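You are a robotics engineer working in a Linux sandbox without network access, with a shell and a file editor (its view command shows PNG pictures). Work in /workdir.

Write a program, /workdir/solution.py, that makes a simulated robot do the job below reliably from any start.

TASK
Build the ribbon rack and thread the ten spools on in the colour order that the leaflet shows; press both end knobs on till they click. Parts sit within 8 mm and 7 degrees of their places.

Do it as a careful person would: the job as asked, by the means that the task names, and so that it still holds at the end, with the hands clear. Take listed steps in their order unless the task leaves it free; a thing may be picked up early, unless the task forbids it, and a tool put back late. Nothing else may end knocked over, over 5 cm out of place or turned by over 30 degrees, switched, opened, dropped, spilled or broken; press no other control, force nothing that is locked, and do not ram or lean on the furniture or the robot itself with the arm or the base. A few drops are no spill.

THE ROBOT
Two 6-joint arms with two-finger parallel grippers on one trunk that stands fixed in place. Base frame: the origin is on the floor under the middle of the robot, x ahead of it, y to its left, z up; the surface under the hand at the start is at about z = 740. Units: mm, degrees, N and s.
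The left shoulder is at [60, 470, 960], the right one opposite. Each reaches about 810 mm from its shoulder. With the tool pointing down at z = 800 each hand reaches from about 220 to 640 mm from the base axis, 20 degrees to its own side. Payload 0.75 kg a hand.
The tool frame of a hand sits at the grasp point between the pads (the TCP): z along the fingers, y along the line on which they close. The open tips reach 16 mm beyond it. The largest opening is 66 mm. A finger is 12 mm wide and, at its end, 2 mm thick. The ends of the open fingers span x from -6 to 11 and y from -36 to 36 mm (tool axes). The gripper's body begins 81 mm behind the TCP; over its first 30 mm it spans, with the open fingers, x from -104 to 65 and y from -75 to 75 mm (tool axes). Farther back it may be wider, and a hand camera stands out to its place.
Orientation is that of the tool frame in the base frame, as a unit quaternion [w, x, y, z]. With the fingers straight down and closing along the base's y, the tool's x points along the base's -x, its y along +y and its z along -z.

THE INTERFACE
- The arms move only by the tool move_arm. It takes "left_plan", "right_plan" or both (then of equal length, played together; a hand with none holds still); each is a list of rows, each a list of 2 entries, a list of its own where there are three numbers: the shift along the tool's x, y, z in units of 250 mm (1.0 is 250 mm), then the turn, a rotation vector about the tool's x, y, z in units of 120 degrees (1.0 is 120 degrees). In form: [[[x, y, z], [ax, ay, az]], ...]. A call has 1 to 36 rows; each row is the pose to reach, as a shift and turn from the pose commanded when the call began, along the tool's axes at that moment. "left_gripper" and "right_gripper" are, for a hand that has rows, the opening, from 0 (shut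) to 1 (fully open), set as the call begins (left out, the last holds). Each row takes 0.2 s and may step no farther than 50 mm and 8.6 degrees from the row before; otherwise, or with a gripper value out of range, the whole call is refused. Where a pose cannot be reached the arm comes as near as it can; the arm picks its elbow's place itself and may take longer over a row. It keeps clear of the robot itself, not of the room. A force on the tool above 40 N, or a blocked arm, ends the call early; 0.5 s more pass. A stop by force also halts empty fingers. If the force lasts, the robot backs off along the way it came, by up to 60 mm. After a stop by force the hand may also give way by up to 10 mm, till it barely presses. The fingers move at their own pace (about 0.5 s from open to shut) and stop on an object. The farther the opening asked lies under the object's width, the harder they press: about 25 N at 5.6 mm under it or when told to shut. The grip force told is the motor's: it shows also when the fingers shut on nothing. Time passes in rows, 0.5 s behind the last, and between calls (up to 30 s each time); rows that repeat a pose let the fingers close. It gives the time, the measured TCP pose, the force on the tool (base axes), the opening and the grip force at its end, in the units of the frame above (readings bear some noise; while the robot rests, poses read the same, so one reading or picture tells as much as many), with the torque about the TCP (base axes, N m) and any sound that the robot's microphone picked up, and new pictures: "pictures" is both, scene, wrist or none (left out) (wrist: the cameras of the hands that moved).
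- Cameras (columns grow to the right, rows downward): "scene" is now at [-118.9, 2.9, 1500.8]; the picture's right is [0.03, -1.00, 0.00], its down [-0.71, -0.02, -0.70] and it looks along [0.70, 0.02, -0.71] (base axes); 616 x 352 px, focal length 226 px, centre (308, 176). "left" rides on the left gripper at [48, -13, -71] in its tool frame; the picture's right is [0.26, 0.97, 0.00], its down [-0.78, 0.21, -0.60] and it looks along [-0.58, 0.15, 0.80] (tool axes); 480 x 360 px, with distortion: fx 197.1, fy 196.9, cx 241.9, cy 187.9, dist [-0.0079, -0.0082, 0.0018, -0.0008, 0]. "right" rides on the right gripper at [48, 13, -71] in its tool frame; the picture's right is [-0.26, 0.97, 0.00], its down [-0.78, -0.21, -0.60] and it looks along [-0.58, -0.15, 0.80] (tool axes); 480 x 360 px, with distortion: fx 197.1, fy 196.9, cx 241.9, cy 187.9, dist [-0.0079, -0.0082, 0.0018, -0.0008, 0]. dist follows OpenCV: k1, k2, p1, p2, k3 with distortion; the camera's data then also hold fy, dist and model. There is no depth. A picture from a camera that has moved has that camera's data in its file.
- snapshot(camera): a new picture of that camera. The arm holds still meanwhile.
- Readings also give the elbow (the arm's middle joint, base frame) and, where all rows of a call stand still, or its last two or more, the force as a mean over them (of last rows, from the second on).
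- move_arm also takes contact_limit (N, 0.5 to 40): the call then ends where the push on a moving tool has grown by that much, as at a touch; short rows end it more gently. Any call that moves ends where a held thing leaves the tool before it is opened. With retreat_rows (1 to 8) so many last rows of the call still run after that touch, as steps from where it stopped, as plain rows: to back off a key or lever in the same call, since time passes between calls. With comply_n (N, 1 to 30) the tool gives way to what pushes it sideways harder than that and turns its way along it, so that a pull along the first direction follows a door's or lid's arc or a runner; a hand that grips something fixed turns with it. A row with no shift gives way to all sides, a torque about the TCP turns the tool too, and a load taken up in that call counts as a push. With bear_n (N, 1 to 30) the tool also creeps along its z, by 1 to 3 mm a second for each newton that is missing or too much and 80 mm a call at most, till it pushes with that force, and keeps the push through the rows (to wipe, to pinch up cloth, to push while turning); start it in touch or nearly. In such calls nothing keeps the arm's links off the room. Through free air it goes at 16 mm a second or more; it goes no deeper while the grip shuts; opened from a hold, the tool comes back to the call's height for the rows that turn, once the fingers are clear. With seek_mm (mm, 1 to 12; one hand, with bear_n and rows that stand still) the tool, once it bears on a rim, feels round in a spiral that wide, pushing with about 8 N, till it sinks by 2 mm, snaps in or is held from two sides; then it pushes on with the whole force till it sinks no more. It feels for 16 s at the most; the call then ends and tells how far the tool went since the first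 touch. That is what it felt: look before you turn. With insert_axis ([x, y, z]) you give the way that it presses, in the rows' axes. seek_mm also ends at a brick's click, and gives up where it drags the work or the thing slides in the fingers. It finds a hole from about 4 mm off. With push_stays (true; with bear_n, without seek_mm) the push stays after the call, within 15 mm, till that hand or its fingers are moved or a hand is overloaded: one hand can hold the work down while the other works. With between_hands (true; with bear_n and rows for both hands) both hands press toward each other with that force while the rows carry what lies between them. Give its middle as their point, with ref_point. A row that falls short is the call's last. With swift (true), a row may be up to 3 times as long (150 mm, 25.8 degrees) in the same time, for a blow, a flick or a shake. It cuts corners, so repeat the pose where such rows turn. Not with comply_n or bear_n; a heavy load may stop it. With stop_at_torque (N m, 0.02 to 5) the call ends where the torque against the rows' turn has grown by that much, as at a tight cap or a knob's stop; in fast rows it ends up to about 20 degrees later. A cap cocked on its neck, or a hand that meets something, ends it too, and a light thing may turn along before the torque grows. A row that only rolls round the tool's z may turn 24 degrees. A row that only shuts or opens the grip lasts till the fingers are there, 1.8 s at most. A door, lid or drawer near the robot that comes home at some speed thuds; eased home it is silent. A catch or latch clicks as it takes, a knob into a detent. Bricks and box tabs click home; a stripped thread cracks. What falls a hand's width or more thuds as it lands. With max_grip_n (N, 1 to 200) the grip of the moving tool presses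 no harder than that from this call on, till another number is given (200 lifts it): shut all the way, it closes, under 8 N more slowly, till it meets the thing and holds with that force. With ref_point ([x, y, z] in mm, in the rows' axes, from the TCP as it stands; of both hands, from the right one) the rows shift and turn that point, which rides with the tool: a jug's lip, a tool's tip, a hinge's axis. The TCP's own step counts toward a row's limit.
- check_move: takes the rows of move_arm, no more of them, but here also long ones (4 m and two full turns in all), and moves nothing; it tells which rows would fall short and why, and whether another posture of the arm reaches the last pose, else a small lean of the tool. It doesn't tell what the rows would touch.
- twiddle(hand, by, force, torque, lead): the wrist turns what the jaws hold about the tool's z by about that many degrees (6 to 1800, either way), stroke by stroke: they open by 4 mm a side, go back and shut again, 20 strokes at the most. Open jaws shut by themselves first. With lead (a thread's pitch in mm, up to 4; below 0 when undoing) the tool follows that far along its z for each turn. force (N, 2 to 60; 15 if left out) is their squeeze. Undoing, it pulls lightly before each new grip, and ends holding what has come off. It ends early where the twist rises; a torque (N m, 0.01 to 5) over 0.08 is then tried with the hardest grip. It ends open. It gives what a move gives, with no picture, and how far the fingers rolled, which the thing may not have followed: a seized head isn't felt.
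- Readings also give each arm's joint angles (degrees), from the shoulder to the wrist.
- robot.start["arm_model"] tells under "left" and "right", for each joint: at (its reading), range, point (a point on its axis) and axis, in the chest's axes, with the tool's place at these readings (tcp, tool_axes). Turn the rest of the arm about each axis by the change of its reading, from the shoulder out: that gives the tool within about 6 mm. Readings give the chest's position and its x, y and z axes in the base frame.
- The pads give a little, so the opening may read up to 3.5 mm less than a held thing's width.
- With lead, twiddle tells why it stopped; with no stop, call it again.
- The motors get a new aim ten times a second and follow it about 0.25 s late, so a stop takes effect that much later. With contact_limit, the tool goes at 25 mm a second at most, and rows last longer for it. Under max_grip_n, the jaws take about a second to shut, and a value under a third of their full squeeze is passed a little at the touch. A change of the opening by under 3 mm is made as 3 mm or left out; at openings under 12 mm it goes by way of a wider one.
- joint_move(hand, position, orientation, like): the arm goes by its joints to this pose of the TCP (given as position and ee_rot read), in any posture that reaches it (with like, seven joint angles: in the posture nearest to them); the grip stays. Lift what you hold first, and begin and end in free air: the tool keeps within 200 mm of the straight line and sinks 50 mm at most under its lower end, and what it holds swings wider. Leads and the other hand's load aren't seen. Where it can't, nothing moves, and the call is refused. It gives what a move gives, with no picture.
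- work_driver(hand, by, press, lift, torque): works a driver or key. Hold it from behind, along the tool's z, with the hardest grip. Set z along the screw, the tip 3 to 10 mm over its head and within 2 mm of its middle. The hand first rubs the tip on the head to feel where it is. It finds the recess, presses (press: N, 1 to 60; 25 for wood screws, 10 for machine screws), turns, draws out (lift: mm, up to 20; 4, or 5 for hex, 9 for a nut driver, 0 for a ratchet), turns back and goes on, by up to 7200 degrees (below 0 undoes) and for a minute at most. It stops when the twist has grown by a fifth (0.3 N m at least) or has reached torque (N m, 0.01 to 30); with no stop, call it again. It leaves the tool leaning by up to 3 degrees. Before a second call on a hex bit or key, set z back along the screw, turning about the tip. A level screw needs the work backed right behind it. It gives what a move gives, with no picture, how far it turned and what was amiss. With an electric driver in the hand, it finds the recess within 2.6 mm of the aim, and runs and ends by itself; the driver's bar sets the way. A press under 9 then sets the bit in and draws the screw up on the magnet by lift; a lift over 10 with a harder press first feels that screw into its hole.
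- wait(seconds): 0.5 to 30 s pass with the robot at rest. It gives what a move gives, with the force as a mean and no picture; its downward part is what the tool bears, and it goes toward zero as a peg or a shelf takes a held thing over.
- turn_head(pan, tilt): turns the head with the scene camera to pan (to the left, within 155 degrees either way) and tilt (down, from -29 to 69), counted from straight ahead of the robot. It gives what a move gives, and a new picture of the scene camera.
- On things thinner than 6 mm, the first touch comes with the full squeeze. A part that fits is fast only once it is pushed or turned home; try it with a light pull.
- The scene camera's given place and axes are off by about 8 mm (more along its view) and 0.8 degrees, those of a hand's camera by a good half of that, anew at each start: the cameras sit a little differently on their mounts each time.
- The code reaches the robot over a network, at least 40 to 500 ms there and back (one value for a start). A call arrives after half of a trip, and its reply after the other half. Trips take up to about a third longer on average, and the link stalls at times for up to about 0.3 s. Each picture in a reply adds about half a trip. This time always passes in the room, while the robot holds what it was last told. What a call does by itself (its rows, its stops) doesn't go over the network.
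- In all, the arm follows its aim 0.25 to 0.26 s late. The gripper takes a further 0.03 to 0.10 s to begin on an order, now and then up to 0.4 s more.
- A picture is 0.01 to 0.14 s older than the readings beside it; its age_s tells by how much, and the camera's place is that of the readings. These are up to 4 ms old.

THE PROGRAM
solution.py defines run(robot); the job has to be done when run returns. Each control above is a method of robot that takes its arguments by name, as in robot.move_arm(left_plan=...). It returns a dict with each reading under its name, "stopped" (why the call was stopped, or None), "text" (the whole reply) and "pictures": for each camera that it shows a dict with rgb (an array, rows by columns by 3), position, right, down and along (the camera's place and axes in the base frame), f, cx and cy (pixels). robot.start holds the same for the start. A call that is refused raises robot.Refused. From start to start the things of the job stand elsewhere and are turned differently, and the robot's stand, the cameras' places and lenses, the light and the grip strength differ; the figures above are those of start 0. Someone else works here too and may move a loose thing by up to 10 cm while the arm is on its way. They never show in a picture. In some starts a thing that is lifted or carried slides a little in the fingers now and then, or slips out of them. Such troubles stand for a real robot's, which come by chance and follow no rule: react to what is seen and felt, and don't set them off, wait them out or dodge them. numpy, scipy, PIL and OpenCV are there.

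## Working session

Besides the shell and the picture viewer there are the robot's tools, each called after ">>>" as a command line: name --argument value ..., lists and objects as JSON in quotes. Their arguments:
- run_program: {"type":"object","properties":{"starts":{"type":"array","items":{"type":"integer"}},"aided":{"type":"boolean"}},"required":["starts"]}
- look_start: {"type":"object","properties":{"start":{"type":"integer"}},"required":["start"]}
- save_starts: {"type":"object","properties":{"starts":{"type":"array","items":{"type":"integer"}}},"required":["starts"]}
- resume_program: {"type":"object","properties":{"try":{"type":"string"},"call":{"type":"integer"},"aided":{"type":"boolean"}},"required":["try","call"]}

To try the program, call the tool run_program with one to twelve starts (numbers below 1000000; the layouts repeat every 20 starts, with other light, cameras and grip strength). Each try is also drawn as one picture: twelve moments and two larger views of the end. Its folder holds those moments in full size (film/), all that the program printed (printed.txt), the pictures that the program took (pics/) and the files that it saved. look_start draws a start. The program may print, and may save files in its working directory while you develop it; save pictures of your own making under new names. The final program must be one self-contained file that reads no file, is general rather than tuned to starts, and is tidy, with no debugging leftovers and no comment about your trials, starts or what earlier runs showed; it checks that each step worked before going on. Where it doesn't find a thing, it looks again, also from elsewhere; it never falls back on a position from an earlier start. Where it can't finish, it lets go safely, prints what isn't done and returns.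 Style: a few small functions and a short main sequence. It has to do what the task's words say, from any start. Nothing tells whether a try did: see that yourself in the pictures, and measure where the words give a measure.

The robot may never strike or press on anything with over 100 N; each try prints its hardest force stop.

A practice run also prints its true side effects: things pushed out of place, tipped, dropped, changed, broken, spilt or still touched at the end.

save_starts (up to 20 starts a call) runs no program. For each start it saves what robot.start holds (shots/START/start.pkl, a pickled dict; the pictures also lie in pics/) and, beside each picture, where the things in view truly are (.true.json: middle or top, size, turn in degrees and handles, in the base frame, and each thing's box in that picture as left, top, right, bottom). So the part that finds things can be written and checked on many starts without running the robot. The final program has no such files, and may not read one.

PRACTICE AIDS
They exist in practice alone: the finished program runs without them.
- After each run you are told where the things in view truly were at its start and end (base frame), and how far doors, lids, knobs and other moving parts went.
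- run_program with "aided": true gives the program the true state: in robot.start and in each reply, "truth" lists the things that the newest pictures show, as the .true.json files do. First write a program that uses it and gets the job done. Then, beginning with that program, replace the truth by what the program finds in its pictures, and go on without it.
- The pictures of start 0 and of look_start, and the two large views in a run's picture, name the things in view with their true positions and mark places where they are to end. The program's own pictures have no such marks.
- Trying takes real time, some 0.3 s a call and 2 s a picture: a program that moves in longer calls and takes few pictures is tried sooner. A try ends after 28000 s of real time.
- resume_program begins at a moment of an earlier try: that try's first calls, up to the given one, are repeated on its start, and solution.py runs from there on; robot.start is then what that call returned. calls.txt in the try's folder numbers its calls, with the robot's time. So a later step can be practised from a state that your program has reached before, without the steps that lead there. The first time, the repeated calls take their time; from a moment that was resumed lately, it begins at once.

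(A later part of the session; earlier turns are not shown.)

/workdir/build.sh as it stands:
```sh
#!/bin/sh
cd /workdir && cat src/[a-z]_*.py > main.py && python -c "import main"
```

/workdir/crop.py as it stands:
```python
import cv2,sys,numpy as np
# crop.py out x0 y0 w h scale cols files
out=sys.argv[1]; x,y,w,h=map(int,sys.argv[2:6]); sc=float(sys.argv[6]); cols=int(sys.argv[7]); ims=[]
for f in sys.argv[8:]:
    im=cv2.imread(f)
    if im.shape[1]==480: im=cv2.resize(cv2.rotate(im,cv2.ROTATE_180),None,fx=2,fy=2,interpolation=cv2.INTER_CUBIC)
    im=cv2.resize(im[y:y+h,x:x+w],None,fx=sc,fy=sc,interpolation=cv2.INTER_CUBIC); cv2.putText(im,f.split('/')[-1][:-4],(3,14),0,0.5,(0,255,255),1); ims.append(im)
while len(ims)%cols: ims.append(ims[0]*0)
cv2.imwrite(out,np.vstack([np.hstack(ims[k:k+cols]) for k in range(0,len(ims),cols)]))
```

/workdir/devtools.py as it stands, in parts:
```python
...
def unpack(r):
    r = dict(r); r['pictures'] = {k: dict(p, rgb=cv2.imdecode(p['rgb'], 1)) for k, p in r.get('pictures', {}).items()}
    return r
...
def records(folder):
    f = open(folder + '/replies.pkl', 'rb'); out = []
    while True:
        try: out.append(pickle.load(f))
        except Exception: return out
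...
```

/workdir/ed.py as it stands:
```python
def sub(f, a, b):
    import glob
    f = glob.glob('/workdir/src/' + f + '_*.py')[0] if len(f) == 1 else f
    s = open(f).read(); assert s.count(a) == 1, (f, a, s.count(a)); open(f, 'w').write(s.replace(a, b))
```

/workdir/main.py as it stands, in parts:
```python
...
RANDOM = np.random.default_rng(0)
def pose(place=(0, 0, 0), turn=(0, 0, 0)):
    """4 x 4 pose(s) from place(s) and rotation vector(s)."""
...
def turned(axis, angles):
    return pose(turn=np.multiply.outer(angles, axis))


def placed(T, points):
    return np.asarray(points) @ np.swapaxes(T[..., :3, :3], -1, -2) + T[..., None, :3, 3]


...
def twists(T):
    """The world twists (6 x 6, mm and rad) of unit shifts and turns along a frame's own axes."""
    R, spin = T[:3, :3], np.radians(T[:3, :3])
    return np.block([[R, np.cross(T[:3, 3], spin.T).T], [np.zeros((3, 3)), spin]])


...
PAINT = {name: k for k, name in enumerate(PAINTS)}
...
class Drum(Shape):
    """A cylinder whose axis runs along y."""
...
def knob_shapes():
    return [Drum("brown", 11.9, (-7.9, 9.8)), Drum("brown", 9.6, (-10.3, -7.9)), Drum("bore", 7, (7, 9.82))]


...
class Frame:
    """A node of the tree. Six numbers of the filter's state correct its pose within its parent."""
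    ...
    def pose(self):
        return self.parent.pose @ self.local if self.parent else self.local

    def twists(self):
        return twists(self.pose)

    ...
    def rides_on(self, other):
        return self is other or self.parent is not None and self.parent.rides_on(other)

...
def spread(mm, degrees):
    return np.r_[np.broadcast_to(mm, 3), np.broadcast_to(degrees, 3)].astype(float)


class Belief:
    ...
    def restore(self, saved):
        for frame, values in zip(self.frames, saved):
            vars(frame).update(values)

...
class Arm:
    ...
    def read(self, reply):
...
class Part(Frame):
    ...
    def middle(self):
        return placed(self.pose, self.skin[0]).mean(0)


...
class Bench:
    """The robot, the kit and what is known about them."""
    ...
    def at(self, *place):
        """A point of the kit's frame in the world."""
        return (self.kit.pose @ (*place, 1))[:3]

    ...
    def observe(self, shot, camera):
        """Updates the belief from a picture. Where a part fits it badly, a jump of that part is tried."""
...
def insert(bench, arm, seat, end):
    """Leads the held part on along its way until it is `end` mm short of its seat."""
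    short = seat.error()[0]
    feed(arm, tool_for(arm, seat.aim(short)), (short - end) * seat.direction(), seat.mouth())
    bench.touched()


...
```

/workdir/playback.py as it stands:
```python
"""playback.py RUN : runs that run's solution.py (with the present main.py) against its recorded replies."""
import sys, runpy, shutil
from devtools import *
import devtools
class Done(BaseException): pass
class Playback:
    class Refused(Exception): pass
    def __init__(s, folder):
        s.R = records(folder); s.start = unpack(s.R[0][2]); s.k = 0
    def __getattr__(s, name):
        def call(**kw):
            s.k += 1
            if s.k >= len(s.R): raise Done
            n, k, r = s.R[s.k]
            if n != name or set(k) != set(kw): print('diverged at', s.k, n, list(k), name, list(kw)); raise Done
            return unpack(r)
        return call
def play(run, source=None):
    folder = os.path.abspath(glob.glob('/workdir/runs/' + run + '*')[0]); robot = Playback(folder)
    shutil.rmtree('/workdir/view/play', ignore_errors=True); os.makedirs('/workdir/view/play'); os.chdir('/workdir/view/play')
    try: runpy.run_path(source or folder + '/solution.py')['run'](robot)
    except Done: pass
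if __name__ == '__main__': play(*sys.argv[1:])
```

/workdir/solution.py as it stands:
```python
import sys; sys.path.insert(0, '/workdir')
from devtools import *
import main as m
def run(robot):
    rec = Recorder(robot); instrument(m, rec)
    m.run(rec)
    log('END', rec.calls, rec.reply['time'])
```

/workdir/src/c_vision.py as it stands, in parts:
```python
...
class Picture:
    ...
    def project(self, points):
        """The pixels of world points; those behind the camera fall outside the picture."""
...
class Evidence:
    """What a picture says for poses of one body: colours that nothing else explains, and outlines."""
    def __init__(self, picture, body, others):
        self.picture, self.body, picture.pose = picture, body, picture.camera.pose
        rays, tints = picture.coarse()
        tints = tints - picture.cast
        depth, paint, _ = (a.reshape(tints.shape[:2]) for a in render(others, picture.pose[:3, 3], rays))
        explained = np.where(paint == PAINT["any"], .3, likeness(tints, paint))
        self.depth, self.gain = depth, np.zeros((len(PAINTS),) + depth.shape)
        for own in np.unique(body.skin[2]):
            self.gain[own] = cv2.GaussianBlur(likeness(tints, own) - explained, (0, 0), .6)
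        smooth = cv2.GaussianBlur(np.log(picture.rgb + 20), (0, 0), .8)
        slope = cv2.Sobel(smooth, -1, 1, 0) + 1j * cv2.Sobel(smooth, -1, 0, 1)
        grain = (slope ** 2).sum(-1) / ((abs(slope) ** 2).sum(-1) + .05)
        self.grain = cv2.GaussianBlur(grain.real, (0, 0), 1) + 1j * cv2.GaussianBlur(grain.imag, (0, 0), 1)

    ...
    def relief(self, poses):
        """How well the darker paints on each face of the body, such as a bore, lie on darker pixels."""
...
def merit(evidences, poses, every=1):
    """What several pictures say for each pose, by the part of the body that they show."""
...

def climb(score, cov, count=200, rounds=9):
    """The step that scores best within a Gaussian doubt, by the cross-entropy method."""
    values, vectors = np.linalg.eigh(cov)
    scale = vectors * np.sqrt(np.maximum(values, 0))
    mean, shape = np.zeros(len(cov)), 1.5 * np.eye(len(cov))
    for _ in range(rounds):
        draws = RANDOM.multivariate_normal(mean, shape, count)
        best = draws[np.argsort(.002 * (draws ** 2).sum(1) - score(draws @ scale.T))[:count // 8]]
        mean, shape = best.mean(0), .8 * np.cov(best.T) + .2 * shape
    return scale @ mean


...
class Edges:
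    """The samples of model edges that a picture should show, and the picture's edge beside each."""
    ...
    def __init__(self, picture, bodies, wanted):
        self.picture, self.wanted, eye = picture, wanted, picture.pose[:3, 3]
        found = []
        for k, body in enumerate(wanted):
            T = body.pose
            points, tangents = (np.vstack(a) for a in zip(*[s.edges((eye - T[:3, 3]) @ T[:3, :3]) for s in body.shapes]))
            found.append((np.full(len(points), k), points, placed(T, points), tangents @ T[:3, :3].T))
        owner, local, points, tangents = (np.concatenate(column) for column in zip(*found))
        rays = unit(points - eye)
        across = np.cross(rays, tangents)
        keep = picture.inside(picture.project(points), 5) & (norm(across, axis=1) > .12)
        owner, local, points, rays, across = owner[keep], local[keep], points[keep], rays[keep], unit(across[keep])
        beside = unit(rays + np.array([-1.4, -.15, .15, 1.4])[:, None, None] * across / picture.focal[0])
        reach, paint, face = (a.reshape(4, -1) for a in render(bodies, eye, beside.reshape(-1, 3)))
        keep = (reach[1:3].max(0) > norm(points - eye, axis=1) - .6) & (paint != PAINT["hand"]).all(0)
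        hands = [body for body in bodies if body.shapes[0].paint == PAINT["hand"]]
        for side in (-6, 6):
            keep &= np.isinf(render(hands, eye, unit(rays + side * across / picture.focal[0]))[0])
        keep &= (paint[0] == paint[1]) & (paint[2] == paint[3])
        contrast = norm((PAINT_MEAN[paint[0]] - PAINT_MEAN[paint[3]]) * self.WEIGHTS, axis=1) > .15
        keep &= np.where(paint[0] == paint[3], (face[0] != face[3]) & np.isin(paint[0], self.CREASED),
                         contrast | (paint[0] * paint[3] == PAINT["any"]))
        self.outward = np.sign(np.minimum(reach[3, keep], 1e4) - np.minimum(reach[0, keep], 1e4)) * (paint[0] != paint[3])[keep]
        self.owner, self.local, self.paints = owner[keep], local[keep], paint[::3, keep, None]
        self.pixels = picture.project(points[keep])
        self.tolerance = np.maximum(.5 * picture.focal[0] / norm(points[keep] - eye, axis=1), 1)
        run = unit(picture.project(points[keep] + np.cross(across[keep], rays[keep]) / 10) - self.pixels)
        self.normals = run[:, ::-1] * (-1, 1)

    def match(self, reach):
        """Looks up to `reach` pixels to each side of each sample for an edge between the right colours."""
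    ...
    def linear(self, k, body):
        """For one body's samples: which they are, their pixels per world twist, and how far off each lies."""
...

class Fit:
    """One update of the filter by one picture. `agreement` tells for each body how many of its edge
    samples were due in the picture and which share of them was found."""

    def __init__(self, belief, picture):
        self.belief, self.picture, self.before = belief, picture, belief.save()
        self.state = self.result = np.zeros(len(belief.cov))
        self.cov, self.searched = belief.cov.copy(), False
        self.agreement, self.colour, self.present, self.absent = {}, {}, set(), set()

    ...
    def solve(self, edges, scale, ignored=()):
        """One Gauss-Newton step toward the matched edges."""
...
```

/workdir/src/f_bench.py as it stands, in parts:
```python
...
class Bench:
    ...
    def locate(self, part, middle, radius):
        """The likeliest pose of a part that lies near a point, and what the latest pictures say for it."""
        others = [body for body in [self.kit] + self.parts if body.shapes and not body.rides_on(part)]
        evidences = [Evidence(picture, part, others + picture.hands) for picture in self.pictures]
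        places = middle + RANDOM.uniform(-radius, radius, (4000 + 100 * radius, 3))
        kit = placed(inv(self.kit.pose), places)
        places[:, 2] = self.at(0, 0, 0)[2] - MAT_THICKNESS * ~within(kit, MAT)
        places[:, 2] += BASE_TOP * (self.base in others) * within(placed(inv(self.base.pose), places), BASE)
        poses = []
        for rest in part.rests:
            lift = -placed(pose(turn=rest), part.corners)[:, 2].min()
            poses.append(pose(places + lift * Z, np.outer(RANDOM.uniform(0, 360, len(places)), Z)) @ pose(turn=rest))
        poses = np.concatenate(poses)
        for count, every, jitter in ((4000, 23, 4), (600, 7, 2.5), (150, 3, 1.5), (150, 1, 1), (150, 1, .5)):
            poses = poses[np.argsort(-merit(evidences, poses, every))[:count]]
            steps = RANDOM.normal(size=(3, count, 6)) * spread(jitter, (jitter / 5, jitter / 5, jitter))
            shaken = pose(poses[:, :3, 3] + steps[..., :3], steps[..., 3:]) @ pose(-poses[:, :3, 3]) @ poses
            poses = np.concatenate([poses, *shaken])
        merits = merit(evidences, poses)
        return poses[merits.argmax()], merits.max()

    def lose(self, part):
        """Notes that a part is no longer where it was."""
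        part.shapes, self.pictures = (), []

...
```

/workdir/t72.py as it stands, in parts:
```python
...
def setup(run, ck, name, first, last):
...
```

```bash
cd /workdir && cat > t73.py <<'EOF'
from t72 import *
bench, part = setup(sys.argv[1], int(sys.argv[2]), sys.argv[3], int(sys.argv[4]), int(sys.argv[5]))
others = [body for body in [bench.kit] + bench.parts if body.shapes and not body.rides_on(part)]
ev = [Evidence(p, part, others + p.hands) for p in bench.pictures]; x, y = float(sys.argv[6]), float(sys.argv[7])
g = np.array(list(itertools.product(np.arange(-4, 4.1, .5), np.arange(-4, 4.1, .5), (0,))))
def edges(T):
    body = Frame('x', None, T, part.model); out = []
    for p in bench.pictures:
        e = Edges(p, others + p.hands + [body], [body]); e.match(np.full(len(e.owner), 2.))
        off = norm(e.found - e.pixels, axis=1); out.append((len(off), ((e.weights > 0) & (off < e.tolerance)).sum(), (e.weights * np.exp(-(off / e.tolerance) ** 2)).sum()))
    return np.array(out)
for rest, z, yaws in ((0, 11.9, [int(a) for a in sys.argv[8].split(',')]), (90, 10.3, [0]), (-90, 9.8, [0])):
    for yaw in yaws:
        P = bench.kit.pose @ pose(g + (x, y, z), yaw * Z) @ turned(X, rest); s = merit(ev, P); T = P[[s.argmax()]]; t = time.time(); E = edges(T[0])
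        print(rest, yaw, g[s.argmax()], round(s.max(), 3), 'relief', round(sum(e.relief(T)[0] for e in ev), 2), 'edges', (E[:, 1] / np.maximum(E[:, 0], 1)), E.sum(0), (E.sum(0)[1:] / E.sum(0)[0]), f'{time.time() - t:.2f}s')
EOF
python t73.py 048_start3018 521 "far knob" 511 517 38 -171 70,75,80,160,165,170,250,255,340,345,350; grep -n "locate\|== find\|put down" runs/047_start2006/log.txt runs/048_start30{01,06,18}/log.txt | cut -c1-200
```

```text
0 70 [0.5 1.5 0. ] 0.658 relief -0.07 edges [0.76 0.71 0.21 0.47 0.5 ] [208.  110.   64.5] [0.53 0.31] 0.02s
0 75 [0.5 2.  0. ] 0.652 relief -0.07 edges [0.69 0.59 0.22 0.5  0.43] [205.  100.   58.1] [0.49 0.28] 0.03s
0 80 [0.5 2.  0. ] 0.637 relief -0.07 edges [0.61 0.59 0.21 0.59 0.44] [215.   104.    58.52] [0.48 0.27] 0.03s
0 160 [ 0.  -0.5  0. ] 0.671 relief 0.03 edges [0.5  0.51 0.27 0.42 0.75] [238.   113.    65.25] [0.47 0.27] 0.03s
0 165 [0. 0. 0.] 0.686 relief 0.05 edges [0.48 0.5  0.4  0.48 0.65] [250.   123.    68.44] [0.49 0.27] 0.02s
0 170 [-0.5 -0.5  0. ] 0.687 relief 0.03 edges [0.55 0.62 0.31 0.33 0.46] [227.    98.    50.45] [0.43 0.22] 0.02s
0 250 [0.5 1.5 0. ] 0.634 relief -0.02 edges [0.49 0.56 0.28 0.32 0.43] [210.    86.    56.61] [0.41 0.27] 0.02s
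0 255 [0.5 2.  0. ] 0.637 relief -0.02 edges [0.51 0.56 0.22 0.42 0.39] [208.    89.    54.19] [0.43 0.26] 0.03s
0 340 [ 0.  -0.5  0. ] 0.726 relief 0.0 edges [0.59 0.63 0.62 0.77 0.67] [202.  132.   70.4] [0.65 0.35] 0.02s
0 345 [-0.5 -0.5  0. ] 0.731 relief 0.0 edges [0.64 0.67 0.61 0.62 0.37] [247.   145.    63.35] [0.59 0.26] 0.03s
0 350 [-0.5 -0.5  0. ] 0.714 relief -0.01 edges [0.63 0.72 0.64 0.62 0.47] [185.   115.    59.71] [0.62 0.32] 0.03s
90 0 [ 0.5 -0.5  0. ] 0.587 relief -0.5 edges [0.2  0.28 0.15 0.19 0.22] [270.    56.    37.96] [0.21 0.14] 0.02s
-90 0 [1. 1. 0.] 0.693 relief 0.0 edges [0.57 0.49 0.21 0.29 0.61] [175.    75.    50.98] [0.43 0.29] 0.03s
runs/047_start2006/log.txt:21:== find upright
runs/047_start2006/log.txt:22:  [13-13] locate (array([ 3.67, 92.78,  0.81, -0.76,  0.53, -0.72]), np.float64(0.91))
runs/047_start2006/log.txt:26:== find tie bar
runs/047_start2006/log.txt:27:  [14-14] locate (array([  62.57,  176.99,   16.43,   -1.31,    0.15, -145.27]), np.float64(0.95))
runs/047_start2006/log.txt:34:  [17-17] locate (array([ 64.84, 177.59,  14.99,   0.55,  -0.03,  33.62]), np.float64(0.99))
runs/047_start2006/log.txt:1276:== find near knob
runs/047_start2006/log.txt:1281:  [684-684] locate (array([ -44.46, -186.86,   12.39,  -89.99,    6.27,   -6.37]), np.float64(0.74))
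runs/047_start2006/log.txt:1288:  [688-688] locate (array([ -43.97, -186.74,   12.4 ,  -77.63,  -53.69,   54.06]), np.float64(0.73))
runs/047_start2006/log.txt:1441:== put down near knob
runs/047_start2006/log.txt:1610:== put down near knob
runs/047_start2006/log.txt:1725:== put down near knob
runs/048_start3001/log.txt:21:== find upright
runs/048_start3001/log.txt:22:  [13-13] locate (array([ 48.56, 124.61,  -0.83,   0.61,  -0.86,  45.79]), np.float64(0.91))
runs/048_start3001/log.txt:26:== find tie bar
runs/048_start3001/log.txt:27:  [14-14] locate (array([-99.99, 210.77,  19.16,   0.96,   0.09, 172.03]), np.float64(0.9))
runs/048_start3001/log.txt:34:  [17-17] locate (array([-99.83, 210.56,  15.49,   0.02,  -0.49, 172.69]), np.float64(0.98))
runs/048_start3001/log.txt:975:== put down far knob
runs/048_start3001/log.txt:1173:== put down far knob
runs/048_start3001/log.txt:1362:== put down far knob
runs/048_start3001/log.txt:1455:== put down far knob
runs/048_start3006/log.txt:21:== find upright
runs/048_start3006/log.txt:22:  [13-13] locate (array([   6.12,   93.94,   -0.73,    0.18,   -0.09, -176.53]), np.float64(0.85))
runs/048_start3006/log.txt:26:== find tie bar
runs/048_start3006/log.txt:27:  [14-14] locate (array([  66.65,  177.51,   15.69,    0.67,    0.81, -145.75]), np.float64(0.85))
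runs/048_start3006/log.txt:34:  [17-17] locate (array([ 65.69, 177.53,  15.59,  -0.68,   0.15,  33.81]), np.float64(0.94))
runs/048_start3006/log.txt:1050:== put down far knob
runs/048_start3018/log.txt:21:== find upright
runs/048_start3018/log.txt:22:  [13-13] locate (array([ -4.91, 105.22,   0.82,   0.31,  -0.17,  -2.34]), np.float64(0.95))
runs/048_start3018/log.txt:26:== find tie bar
runs/048_start3018/log.txt:27:  [14-14] locate (array([ 130.71,  194.18,   13.5 ,    1.06,    0.72, -154.25]), np.float64(0.79))
runs/048_start3018/log.txt:34:  [17-17] locate (array([125.49, 190.65,  14.81,  -0.98,  -0.45,  23.21]), np.float64(0.99))
runs/048_start3018/log.txt:965:== find far knob
runs/048_start3018/log.txt:971:  [512-512] locate (array([  40.42, -171.76,    4.56,  -80.75,  -44.  ,   41.82]), np.float64(0.77))
runs/048_start3018/log.txt:979:  [517-517] locate (array([  38.05, -171.95,   12.15,   -1.62,   -1.46,  -17.67]), np.float64(0.74))
runs/048_start3018/log.txt:1066:== put down far knob
runs/048_start3018/log.txt:1285:== put down far knob
runs/048_start3018/log.txt:1470:== put down far knob
runs/048_start3018/log.txt:1673:== put down far knob
```

```bash
cd /workdir && cat > t74.py <<'EOF'
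from t72 import *
bench, part = setup('048_start3018', 521, 'far knob', 514, 518)
R = records('runs/048_start3018')
for k in (539, 540):
    r = unpack(R[k][2])
    for arm in bench.arms: arm.read(r)
    bench.observe(bench.right.shot, bench.right.camera)
rows = []
for T in (None, bench.kit.pose @ pose((38, -171.2, 11.9), 163 * Z)):
    row = []
    for p in bench.pictures:
        p.pose = p.camera.pose; c = p.project(bench.at(38, -171, 12)[None])[0]; s = 6; x0, y0 = np.round(c - 25).astype(int)
        im = cv2.resize(np.clip(p.rgb[y0:y0 + 50, x0:x0 + 50, ::-1] * 1.6, 0, 255).astype(np.uint8), None, fx=s, fy=s, interpolation=cv2.INTER_CUBIC)
        if T is not None:
            body = Frame('x', None, T, part.model); e = Edges(p, [body], [body])
            for u in e.pixels: cv2.circle(im, tuple(np.round((u - (x0, y0) + .5) * s - .5).astype(int)), 2, (0, 255, 0), -1)
        row.append(im)
    rows.append(np.hstack(row))
cv2.imwrite('view/a.png', np.vstack(rows))
EOF
python t74.py
```

```text
(no output)
```

View /workdir/view/a.png

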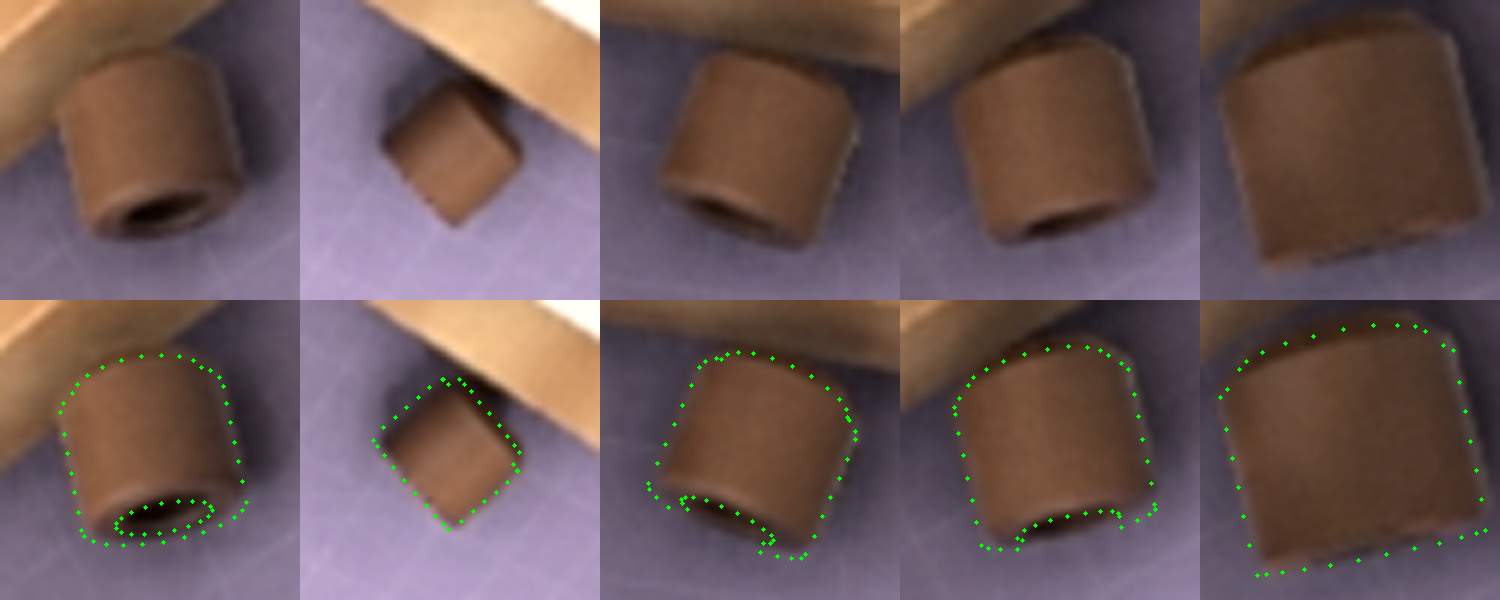

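```bash
cd /workdir && cat > /tmp/edit5.py <<'EOF'
import sys; sys.path.insert(0, '/workdir')
from ed import sub
sub('a', '''    return [Drum("brown", 11.9, (-7.9, 9.8)), Drum("brown", 9.6, (-10.3, -7.9)), Drum("bore", 7, (7, 9.82))]''',
 '''    return [Drum("brown", 9.6, (-10.3, -7.9)), Drum("brown", 11.9, (-7.9, 9)), Drum("brown", 11.1, (9, 9.8)),
            Drum("bore", 7, (7, 9.82))]''')
s = open('/workdir/src/f_bench.py').read()
a, b = s.index('        poses = []\n        for rest in part.rests:'), s.index('    def lose(')
s = s[:a] + '''        found = []
        for rest in part.rests:
            lift = -placed(pose(turn=rest), part.corners)[:, 2].min()
            turns = np.outer(RANDOM.uniform(0, 360, len(places)), Z)
            found.append(sift(evidences, pose(places + lift * Z, turns) @ pose(turn=rest)))
        T = max(found, key=lambda item: item[1])[0]
        return T, merit(evidences, T[None])[0]

''' + s[b:]
open('/workdir/src/f_bench.py', 'w').write(s)
sub('c', '''def climb(''', '''def sift(evidences, poses):
    """The best pose near some poses and its score, by keeping ever fewer of them and shaking those."""
    def score(poses, every):
        return merit(evidences, poses, every) + (every < 4 and 2 * sum(e.relief(poses) for e in evidences))

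    for count, every, jitter in ((3000, 23, 4), (500, 7, 2.5), (120, 3, 1.5), (80, 1, 1), (60, 1, .5)):
        poses = poses[np.argsort(-score(poses, every))[:count]]
        steps = RANDOM.normal(size=(3, count, 6)) * spread(jitter, (jitter / 5, jitter / 5, 2 * jitter))
        steps[0, ::2, 5] += 180
        shaken = pose(poses[:, :3, 3] + steps[..., :3], steps[..., 3:]) @ pose(-poses[:, :3, 3]) @ poses
        poses = np.concatenate([poses, *shaken])
    scores = score(poses, 1)
    return poses[scores.argmax()], scores.max()


def climb(''')
EOF
python /tmp/edit5.py && ./build.sh && python t72.py 048_start3018 521 "far knob" 511 517 38 -171; python t72.py 048_start3018 521 "far knob" 514 518 38 -171; ls runs/047_start2006/ck_step6* runs/047_start2006/ck_step7*; sed -n '1276,1290p' runs/047_start2006/log.txt | grep camera | cut -c1-100
```

```text
5 pictures
[  36.91 -171.1    12.63] axis [-0.18 -0.98  0.01] 0.73 merit [0.73 0.66] relief [[0.0, 0.0, 0.03, 0.03, 0.0], [-0.0, -0.0, 0.0, 0.0, -0.0]] 12s
[  38.1  -171.12   12.07] axis [-0.24 -0.97  0.02] 0.75 merit [0.75 0.7 ] relief [[0.0, 0.0, 0.03, 0.03, 0.0], [0.0, 0.0, 0.0, 0.0, 0.0]] 9s
[  37.87 -171.24   13.21] axis [-0.19 -0.98  0.02] 0.72 merit [0.72 0.68] relief [[0.0, 0.0, 0.04, 0.03, 0.0], [0.0, 0.0, 0.0, 0.0, -0.0]] 9s
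4 pictures
[  37.5  -170.81   12.73] axis [-0.23 -0.97  0.01] 0.65 merit [0.65 0.58] relief [[0.04, 0.03, 0.0, 0.0], [0.0, 0.0, 0.0, 0.0]] 7s
[  37.5  -170.74   12.37] axis [-0.23 -0.97  0.01] 0.65 merit [0.65 0.58] relief [[0.03, 0.03, 0.0, 0.0], [0.0, 0.0, 0.0, 0.0]] 7s
[  36.88 -170.74   12.85] axis [-0.21 -0.98  0.  ] 0.64 merit [0.64 0.56] relief [[0.04, 0.03, 0.0, 0.0], [0.0, 0.0, -0.0, 0.0]] 7s
runs/047_start2006/ck_step611.pkl
runs/047_start2006/ck_step689.pkl
runs/047_start2006/ck_step735.pkl
runs/047_start2006/ck_step770.pkl
[683] left camera 1.3s kit:1118/0.91/0.82
[684] left camera 0.7s kit:1055/0.88/0.84
[685] left camera 1.0s kit:608/0.93/0.87 near:35/0.71/0.58
[687] left camera 0.5s kit:723/0.89/0.80 near:37/0.38/0.53?
[688] left camera 0.5s kit:873/0.86/0.84 near:26/0.58/0.54
[689] left camera 0.6s kit:858/0.93/0.81 near:35/0.66/0.70
```

```bash
cd /workdir && export OMP_NUM_THREADS=1; (python t72.py 047_start2006 689 "near knob" 683 688 -44 -187; python - <<'EOF'
from devtools import *
import main as m
for ck in ('048_start3001/ck_step%03d.pkl' % k for k in (533,534,535,536,537)):
    try: b = restore(ck); print(ck, (np.linalg.inv(b.kit.pose) @ b.rods[0].knob.pose)[:3, 3])
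    except Exception as e: pass
EOF
ls runs/048_start3001/ck_step* | tail -9 | tr '\n' ' ') > m1.txt 2>&1 &
cat > t75.py <<'EOF'
"""Plays the first calls of runs with the present code and prints what locate finds."""
from devtools import *
import playback, main as m, json
L = m.Bench.locate
def locate(self, part, *a):
    t = time.time(); T, s = L(self, part, *a); print('  ', part.name, T[:3, 3], 'x', T[:3, 0], 'z', T[:3, 2], round(s, 2), f'{time.time() - t:.0f}s'); return T, s
m.Bench.locate = locate
def stop(bench): 
    print('   =>', bench.upright.middle(), bench.upright.pose[:3, 0], bench.tie.pose[:3, 3], bench.tie.pose[:3, 0]); raise playback.Done
m.fit_upright = stop
for run in sys.argv[1:]:
    print(run); robot = playback.Playback('runs/' + run)
    try: m.run(robot)
    except playback.Done: pass
EOF
python t75.py 048_start3018 048_start3001 047_start2014 037_start1015 037_start1017 047_start2009; wait; cat m1.txt
```

```text
048_start3018
   upright [521.79 262.66 750.39] x [ 1.   -0.03 -0.02] z [0.02 0.01 1.  ] 0.95 4s
   tie bar [659.07 353.55 763.92] x [ 0.92  0.4  -0.02] z [0.02 0.   1.  ] 0.8 9s
   tie bar [653.05 352.01 766.26] x [0.91 0.42 0.02] z [-0.03  0.01  1.  ] 0.97 9s
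   => [523.69 262.81 797.05] [ 1.   -0.03 -0.  ] [652.65 351.87 765.51] [0.91 0.41 0.04]
048_start3001
   upright [528.62 184.02 748.47] x [-0.68 -0.74  0.  ] z [-0.01  0.01  1.  ] 0.97 4s
   tie bar [378.51 269.67 765.93] x [ 0.99 -0.11  0.02] z [-0.02  0.01  1.  ] 0.89 10s
   tie bar [379.74 270.34 764.52] x [-0.99  0.12 -0.  ] z [-0. -0.  1.] 0.97 9s
   => [526.85 183.59 797.18] [-0.66 -0.75 -0.  ] [379.93 270.02 764.88] [-0.99  0.11 -0.01]
047_start2014
   upright [574.21 199.14 750.15] x [ 1.    0.02 -0.  ] z [0. 0. 1.] 0.92 3s
   tie bar [563.28 331.86 760.07] x [-1.   -0.01 -0.01] z [-0.01  0.02  1.  ] 0.8 7s
   tie bar [562.83 333.55 758.82] x [-1.   -0.03 -0.01] z [-0.01 -0.    1.  ] 0.8 7s
   => [574.86 197.08 798.1 ] [ 1. -0. -0.] [563.27 333.52 757.35] [-1.   -0.04 -0.04]
037_start1015
5 pictures
[ -44.19 -186.56   12.4 ] axis [ 0.01 -0.01 -1.  ] 0.72 merit [0.72 0.59] relief [[0.0, 0.0, 0.0, 0.0, 0.0], [-0.16, -0.1, -0.07, -0.05, -0.11]] 11s
[ -44.68 -186.84   11.76] axis [-0.01 -0.   -1.  ] 0.71 merit [0.71 0.58] relief [[0.0, 0.0, 0.0, 0.0, 0.0], [-0.16, -0.1, -0.08, -0.06, -0.11]] 11s
[ -44.2  -186.47   12.64] axis [ 0.03  0.01 -1.  ] 0.72 merit [0.72 0.58] relief [[0.0, 0.0, 0.0, 0.0, 0.0], [-0.15, -0.1, -0.07, -0.05, -0.11]] 11s
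048_start3001/ck_step536.pkl [-167.52 -158.45   11.52]
runs/048_start3001/ck_step413.pkl runs/048_start3001/ck_step474.pkl runs/048_start3001/ck_step491.pkl runs/048_start3001/ck_step536.pkl runs/048_start3001/ck_step590.pkl runs/048_start3001/ck_step628.pkl runs/048_start3001/ck_step678.pkl runs/048_start3001/ck_step725.pkl runs/048_start3001/ck_step760.pkl Traceback (most recent call last):
  File "/workdir/t75.py", line 12, in <module>
    print(run); robot = playback.Playback('runs/' + run)
                        ~~~~~~~~~~~~~~~~~^^^^^^^^^^^^^^^
  File "/workdir/playback.py", line 9, in __init__
    s.R = records(folder); s.start = unpack(s.R[0][2]); s.k = 0
          ~~~~~~~^^^^^^^^
  File "/workdir/devtools.py", line 30, in records
    f = open(folder + '/replies.pkl', 'rb'); out = []
FileNotFoundError: [Errno 2] No such file or directory: 'runs/037_start1015/replies.pkl'
```

```bash
cd /workdir && ls runs/*/replies.pkl | tr '\n' ' '; python crop.py view/a.png 330 230 300 260 1.25 4 runs/047_start2006/ov/{685,687,688,689}.jpg; sed -n '987,1000p' runs/048_start3001/log.txt | grep camera
```

```text
runs/038_start1017/replies.pkl runs/039_start1017/replies.pkl runs/040_start1017/replies.pkl runs/041_start1017/replies.pkl runs/042_start1017/replies.pkl runs/043_start1017/replies.pkl runs/044_start1017/replies.pkl runs/045_start1017/replies.pkl runs/046_start1017/replies.pkl runs/047_start2005/replies.pkl runs/047_start2006/replies.pkl runs/047_start2009/replies.pkl runs/047_start2014/replies.pkl runs/048_start3001/replies.pkl runs/048_start3005/replies.pkl runs/048_start3006/replies.pkl runs/048_start3018/replies.pkl [540] right camera 1.0s kit:746/0.89/0.81 far:34/0.06/0.00!
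[541] right camera 1.0s kit:748/0.89/0.84 far:33/0.61/0.52
[542] right camera 0.6s kit:341/0.98/0.85 far:36/0.64/0.51
```

View /workdir/view/a.png

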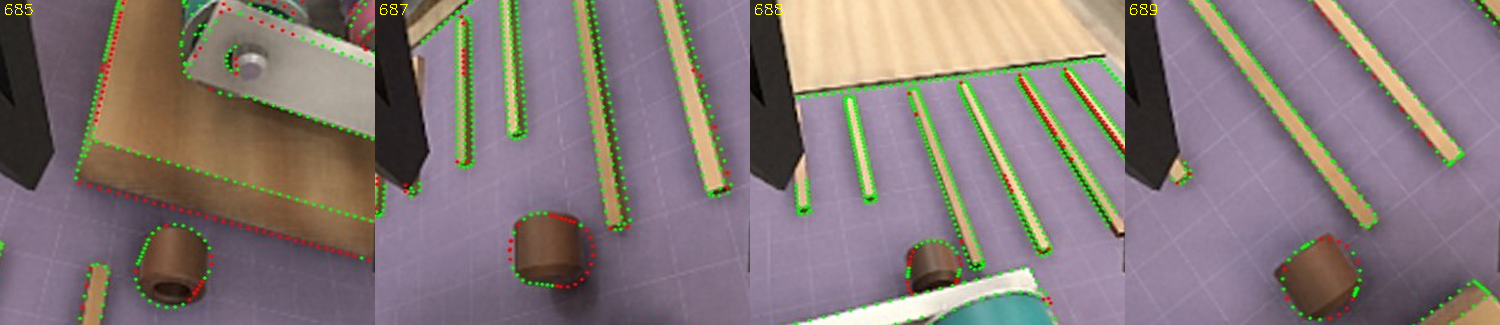

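```bash
cd /workdir && export OMP_NUM_THREADS=1; python t73.py 047_start2006 689 "near knob" 683 688 -44 -187 0,90,150,160,170,180,190,200,210,270 | cut -c1-150
```

```text
0 0 [ 0.5 -0.5  0. ] 0.604 relief -0.03 edges [0.9  0.82 0.93 0.6  0.9 ] [209.   172.   119.73] [0.82 0.57] 0.02s
0 90 [-0.5  1.   0. ] 0.71 relief -0.06 edges [0.65 0.59 0.39 0.34 0.5 ] [225.   108.    75.93] [0.48 0.34] 0.03s
0 150 [-0.5  0.   0. ] 0.497 relief -0.02 edges [0.4  0.4  0.29 0.51 0.62] [214.    91.    53.09] [0.43 0.25] 0.02s
0 160 [ 0. -1.  0.] 0.55 relief -0.0 edges [0.49 0.62 0.22 0.5  0.67] [217.   102.    58.04] [0.47 0.27] 0.02s
0 170 [ 0.  -0.5  0. ] 0.609 relief 0.0 edges [0.78 0.55 0.36 0.66 0.97] [211.   132.    90.82] [0.63 0.43] 0.03s
0 180 [-0.5  0.   0. ] 0.623 relief -0.0 edges [0.85 0.76 0.54 0.37 0.97] [206.   138.    95.35] [0.67 0.46] 0.04s
0 190 [0. 0. 0.] 0.538 relief 0.0 edges [0.82 0.68 0.47 0.6  0.78] [222.   144.    91.15] [0.65 0.41] 0.04s
0 200 [-1.  1.  0.] 0.437 relief -0.0 edges [0.6  0.58 0.51 0.52 0.52] [216.   118.    65.99] [0.55 0.31] 0.04s
0 210 [-1.5  2.   0. ] 0.405 relief -0.01 edges [0.57 0.53 0.4  0.36 0.42] [212.   97.   56.8] [0.46 0.27] 0.03s
0 270 [0.5 1.5 0. ] 0.708 relief -0.01 edges [0.83 0.82 0.59 0.3  0.54] [188.   115.    71.25] [0.61 0.38] 0.04s
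90 0 [0.5 1.  0. ] 0.593 relief -0.49 edges [0.42 0.49 0.38 0.25 0.38] [271.   103.    76.44] [0.38 0.28] 0.04s
-90 0 [ 0.  -0.5  0. ] 0.69 relief 0.0 edges [0.58 0.42 0.25 0.62 0.77] [173.    89.    56.13] [0.51 0.32] 0.04s
```

```bash
cd /workdir && cat > t76.py <<'EOF'
from t72 import *
for args, (x, y), yaws in ((('047_start2006', 689, 'near knob', 683, 689), (-44, -187), (0, 85, 175, 265)), (('048_start3018', 521, 'far knob', 511, 518), (38, -171), (167, 257, 347, 77)), (('048_start3001', 536, 'far knob', 540, 542), (-167, -150), (0, 90, 180, 270))):
    bench, part = setup(*args)
    others = [body for body in [bench.kit] + bench.parts if body.shapes and not body.rides_on(part)]
    ev = [Evidence(p, part, others + p.hands) for p in bench.pictures]
    T0 = inv(bench.kit.pose) @ bench.locate(part, bench.at(x, y, 10), 25)[0]; print(args, T0[:3, 3], T0[:3, 1])
    def refine(T):
        for reach in (3, 2, 1.5):
            body = Frame('x', None, T, part.model); H, g, due, found, bore = np.diag([.05, .05, 2, 2, 2, .02]), np.zeros(6), 0, 0, np.zeros(2)
            for p in bench.pictures:
                e = Edges(p, others + p.hands + [body], [body]); e.match(np.full(len(e.owner), reach * 1.))
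                own, rows, miss = e.linear(0, body); J = rows @ twists(pose(T[:3, 3])); w = e.weights / (1 + miss ** 2)
                H += J.T * w @ J; g += J.T @ (w * miss); ok = (e.weights > 0) & (abs(miss) < e.tolerance); due += len(own); found += ok.sum()
                b = (e.paints == PAINT['bore']).any(0)[:, 0]; bore += b.sum(), (ok & b).sum()
            s = solve(H, g); T = pose(T[:3, 3] + s[:3], s[3:]) @ pose(-T[:3, 3]) @ T
        return T, due, found, bore
    for rest, z, ys in ((0, 11.9, yaws), (90, 10.3, [0]), (-90, 9.8, [0])):
        for yaw in ys:
            T, due, found, bore = refine(bench.kit.pose @ pose((*T0[:2, 3], z), yaw * Z) @ turned(X, rest)); K = inv(bench.kit.pose) @ T
            print('  ', rest, yaw, K[:3, 3], K[:3, 1], due, found, round(found / due, 2), 'bore', bore, 'relief', np.array([e.relief(T[None])[0] for e in ev]))
EOF
export OMP_NUM_THREADS=1; python t76.py
```

```text
('047_start2006', 689, 'near knob', 683, 689) [ -44.97 -186.28   12.83] [ 0.02 -0.01 -1.  ]
   0 0 [ -43.75 -186.74   12.45] [ 0.03  1.   -0.02] 209 166 0.79 bore [21.  8.] relief [ 0.    0.   -0.01  0.    0.  ]
   0 85 [ -43.72 -186.23   11.69] [-1.    0.04 -0.02] 230 115 0.5 bore [47.  3.] relief [-0.02 -0.02 -0.03  0.   -0.01]
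   0 175 [ -43.7  -186.49   12.51] [-0.03 -1.   -0.  ] 206 190 0.92 bore [19. 11.] relief [-0.    0.01  0.    0.    0.  ]
   0 265 [ -44.05 -186.42   11.52] [ 1.   -0.06  0.01] 196 128 0.65 bore [0. 0.] relief [ 0.    0.    0.   -0.01  0.  ]
   90 0 [ -44.59 -185.77   10.87] [ 0. -0.  1.] 270 113 0.42 bore [95.  0.] relief [-0.11 -0.08 -0.06 -0.11 -0.14]
   -90 0 [ -44.52 -185.67   11.47] [-0.  0. -1.] 173 118 0.68 bore [0. 0.] relief [0. 0. 0. 0. 0.]
('048_start3018', 521, 'far knob', 511, 518) [  36.75 -170.42   11.86] [-0.23 -0.97  0.02]
   0 167 [  38.28 -170.52   12.25] [-0.23 -0.97 -0.01] 263 171 0.65 bore [48. 28.] relief [0.   0.03 0.03 0.   0.  ]
   0 257 [  37.65 -170.     10.82] [ 0.97 -0.23 -0.  ] 231 135 0.58 bore [15.  5.] relief [ 0.    0.   -0.02  0.    0.  ]
   0 347 [  38.24 -170.62   11.79] [ 0.22  0.98 -0.  ] 249 141 0.57 bore [0. 0.] relief [ 0.  0.  0. -0.  0.]
   0 77 [  37.18 -169.81   12.18] [-0.98  0.21  0.01] 250 106 0.42 bore [30.  6.] relief [-0.02 -0.01  0.   -0.01 -0.  ]
   90 0 [  37.92 -169.93   10.31] [0.01 0.   1.  ] 277 84 0.3 bore [95.  0.] relief [-0.16 -0.06 -0.09 -0.09 -0.13]
   -90 0 [  38.   -169.95   10.92] [-0. -0. -1.] 176 71 0.4 bore [0. 0.] relief [0. 0. 0. 0. 0.]
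('048_start3001', 536, 'far knob', 540, 542) [-201.97 -173.95    6.14] [-0.01  0.01  1.  ]
   0 0 [-201.45 -173.93   12.2 ] [0.01 1.   0.  ] 109 46 0.42 bore [0. 0.] relief [0. 0. 0.]
   0 90 [-202.15 -173.44   11.47] [-1.   -0.01  0.01] 177 67 0.38 bore [57.  0.] relief [-0.03 -0.03 -0.04]
   0 180 [-201.74 -173.88   12.84] [-0.02 -1.   -0.01] 108 44 0.41 bore [0. 0.] relief [0. 0. 0.]
   0 270 [-202.23 -173.45   10.48] [ 1.    0.01 -0.01] 123 77 0.63 bore [0. 0.] relief [0. 0. 0.]
   90 0 [-202.76 -173.33   10.84] [ 0.02 -0.01  1.  ] 162 132 0.81 bore [57. 30.] relief [0.24 0.22 0.13]
   -90 0 [-202.69 -173.32   11.8 ] [-0.01  0.   -1.  ] 105 101 0.96 bore [0. 0.] relief [0. 0. 0.]
```

```bash
cd /workdir && cat > /tmp/edit6.py <<'EOF'
import sys; sys.path.insert(0, '/workdir')
from ed import sub
s = open('/workdir/src/c_vision.py').read()
a, b = s.index('def sift('), s.index('def climb(')
s = s[:a] + '''def sift(evidences, poses):
    """The best pose near some poses, by keeping ever fewer of them and shaking those."""
    for count, every, jitter in ((3000, 23, 4), (500, 7, 2.5), (120, 3, 1.5), (80, 1, 1), (60, 1, .5)):
        poses = poses[np.argsort(-merit(evidences, poses, every))[:count]]
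        steps = RANDOM.normal(size=(3, count, 6)) * spread(jitter, (jitter / 5, jitter / 5, jitter))
        shaken = pose(poses[:, :3, 3] + steps[..., :3], steps[..., 3:]) @ pose(-poses[:, :3, 3]) @ poses
        poses = np.concatenate([poses, *shaken])
    return poses[merit(evidences, poses).argmax()]


''' + s[b:]
open('/workdir/src/c_vision.py', 'w').write(s)
sub('c', '''        self.picture, self.body, picture.pose = picture, body, picture.camera.pose
''', '''        self.picture, self.body, self.others, picture.pose = picture, body, others, picture.camera.pose
''')
sub('c', '''class Fit:
''', '''def polish(evidences, T):
    """Fits a lying body's pose to its edges in several pictures. Returns that pose and a score for it."""
    for reach in (3., 2., 1.5):
        body = Frame("candidate", None, T, evidences[0].body.model)
        information, pull, found = np.diag((.05, .05, 2, 2, 2, .02)), np.zeros(6), [False]
        for evidence in evidences:
            edges = Edges(evidence.picture, evidence.others + [body], [body])
            edges.match(np.full(len(edges.owner), reach))
            _, rows, miss = edges.linear(0, body)
            rows = rows @ twists(pose(T[:3, 3]))
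            weighted = rows.T * edges.weights / (1 + miss ** 2)
            information, pull = information + weighted @ rows, pull + weighted @ miss
            found += list((edges.weights > 0) & (abs(miss) < edges.tolerance))
        step = solve(information, pull)
        T = pose(T[:3, 3] + step[:3], step[3:]) @ pose(-T[:3, 3]) @ T
    return T, np.mean(found) + (merit(evidences, T[None]) + sum(e.relief(T[None]) for e in evidences))[0]


class Fit:
''')
sub('f', '''            found.append(sift(evidences, pose(places + lift * Z, turns) @ pose(turn=rest)))
''', '''            T = sift(evidences, pose(places + lift * Z, turns) @ pose(turn=rest))
            found += [polish(evidences, pose(T[:3, 3], turn * Z) @ pose(-T[:3, 3]) @ T) for turn in range(0, 360, 90)]
''')
EOF
python /tmp/edit6.py && ./build.sh; export OMP_NUM_THREADS=1; (python t72.py 047_start2006 689 "near knob" 683 688 -44 -187; python t72.py 048_start3018 521 "far knob" 511 517 38 -171;  python t72.py 048_start3001 536 "far knob" 540 542 -200 -170) 2>&1 | cut -c1-90 > m1.txt & python t75.py 048_start3018 048_start3001 047_start2014 047_start2009 047_start2005; wait; cat m1.txt
```

```text
048_start3018
   upright [523.19 263.63 749.19] x [ 1.   -0.03 -0.  ] z [ 0. -0.  1.] 0.95 2s
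   tie bar [653.39 352.59 765.11] x [0.91 0.41 0.  ] z [ 0.   -0.01  1.  ] 0.81 7s
   tie bar [653.17 351.97 765.17] x [0.92 0.4  0.  ] z [-0. -0.  1.] 0.98 5s
   => [523.7  262.83 797.08] [ 1.   -0.03 -0.  ] [652.59 351.68 763.94] [ 0.91  0.4  -0.  ]
048_start3001
   upright [526.9  184.27 749.17] x [-0.66 -0.75 -0.  ] z [-0. -0.  1.] 0.99 3s
   tie bar [379.33 269.94 765.42] x [-0.99  0.11  0.  ] z [ 0.   -0.01  1.  ] 0.92 6s
   tie bar [380.33 269.95 765.52] x [-0.99  0.11  0.  ] z [ 0.   -0.01  1.  ] 0.99 7s
   => [526.87 183.59 797.2 ] [-0.66 -0.75 -0.  ] [379.97 270.01 765.12] [-0.99  0.11 -0.01]
047_start2014
   upright [574.23 198.29 750.21] x [-1.  0.  0.] z [ 0. -0.  1.] 0.95 2s
   tie bar [562.8  334.46 757.85] x [-1.   -0.04 -0.01] z [-0.01 -0.    1.  ] 0.82 7s
   tie bar [563.35 334.03 757.37] x [1.   0.04 0.  ] z [-0.   -0.01  1.  ] 0.81 6s
   => [574.87 197.12 798.1 ] [-1.  0.  0.] [563.36 333.55 756.73] [1.   0.04 0.02]
047_start2009
   upright [586.58 251.57 749.03] x [1. 0. 0.] z [-0.   -0.01  1.  ] 0.96 3s
   tie bar [586.26 333.66 765.06] x [ 1.  0. -0.] z [ 0.   -0.01  1.  ] 0.92 8s
   tie bar [586.02 333.67 764.74] x [-1. -0. -0.] z [-0. -0.  1.] 0.85 7s
   => [586.08 250.54 796.97] [1. 0. 0.] [585.56 333.82 763.95] [-1.   -0.   -0.03]
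047_start2005
   upright [529.67 349.99 749.12] x [ 1. -0.  0.] z [-0.    0.01  1.  ] 0.97 3s
   tie bar [529.63 433.52 764.7 ] x [ 1. -0. -0.] z [ 0. -0.  1.] 0.94 7s
   tie bar [529.85 433.83 764.91] x [1. 0. 0.] z [-0.  0.  1.] 0.96 5s
diverged at 18 move_arm ['left_plan', 'left_gripper', 'pictures'] move_arm ['left_plan', 'left_gripper']
5 pictures
[ -43.72 -186.46   12.55] axis [-0.04 -1.    0.01] 0.6 merit [0.6  0.58] relief [[0.0, -0.
[ -43.72 -186.45   12.55] axis [-0.04 -1.    0.01] 0.6 merit [0.6  0.58] relief [[0.0, -0.
[ -43.67 -186.43   12.39] axis [-0.06 -1.    0.01] 0.59 merit [0.59 0.57] relief [[0.0, -0
5 pictures
[  38.2  -170.47   12.19] axis [-0.22 -0.98 -0.01] 0.7 merit [0.7  0.65] relief [[0.0, 0.0
[  38.23 -170.46   12.23] axis [-0.22 -0.97 -0.01] 0.7 merit [0.7  0.64] relief [[0.0, 0.0
[  38.17 -170.63   12.32] axis [-0.23 -0.97  0.01] 0.7 merit [0.7  0.66] relief [[0.0, 0.0
3 pictures
[-202.7  -173.34   10.8 ] axis [ 0.02 -0.01  1.  ] 0.89 merit [0.89 0.69] relief [[0.22, 0
[-202.65 -173.33   10.73] axis [ 0.01 -0.02  1.  ] 0.89 merit [0.89 0.68] relief [[0.22, 0
[-202.67 -173.31   10.7 ] axis [ 0.02 -0.02  1.  ] 0.89 merit [0.89 0.66] relief [[0.22, 0
```

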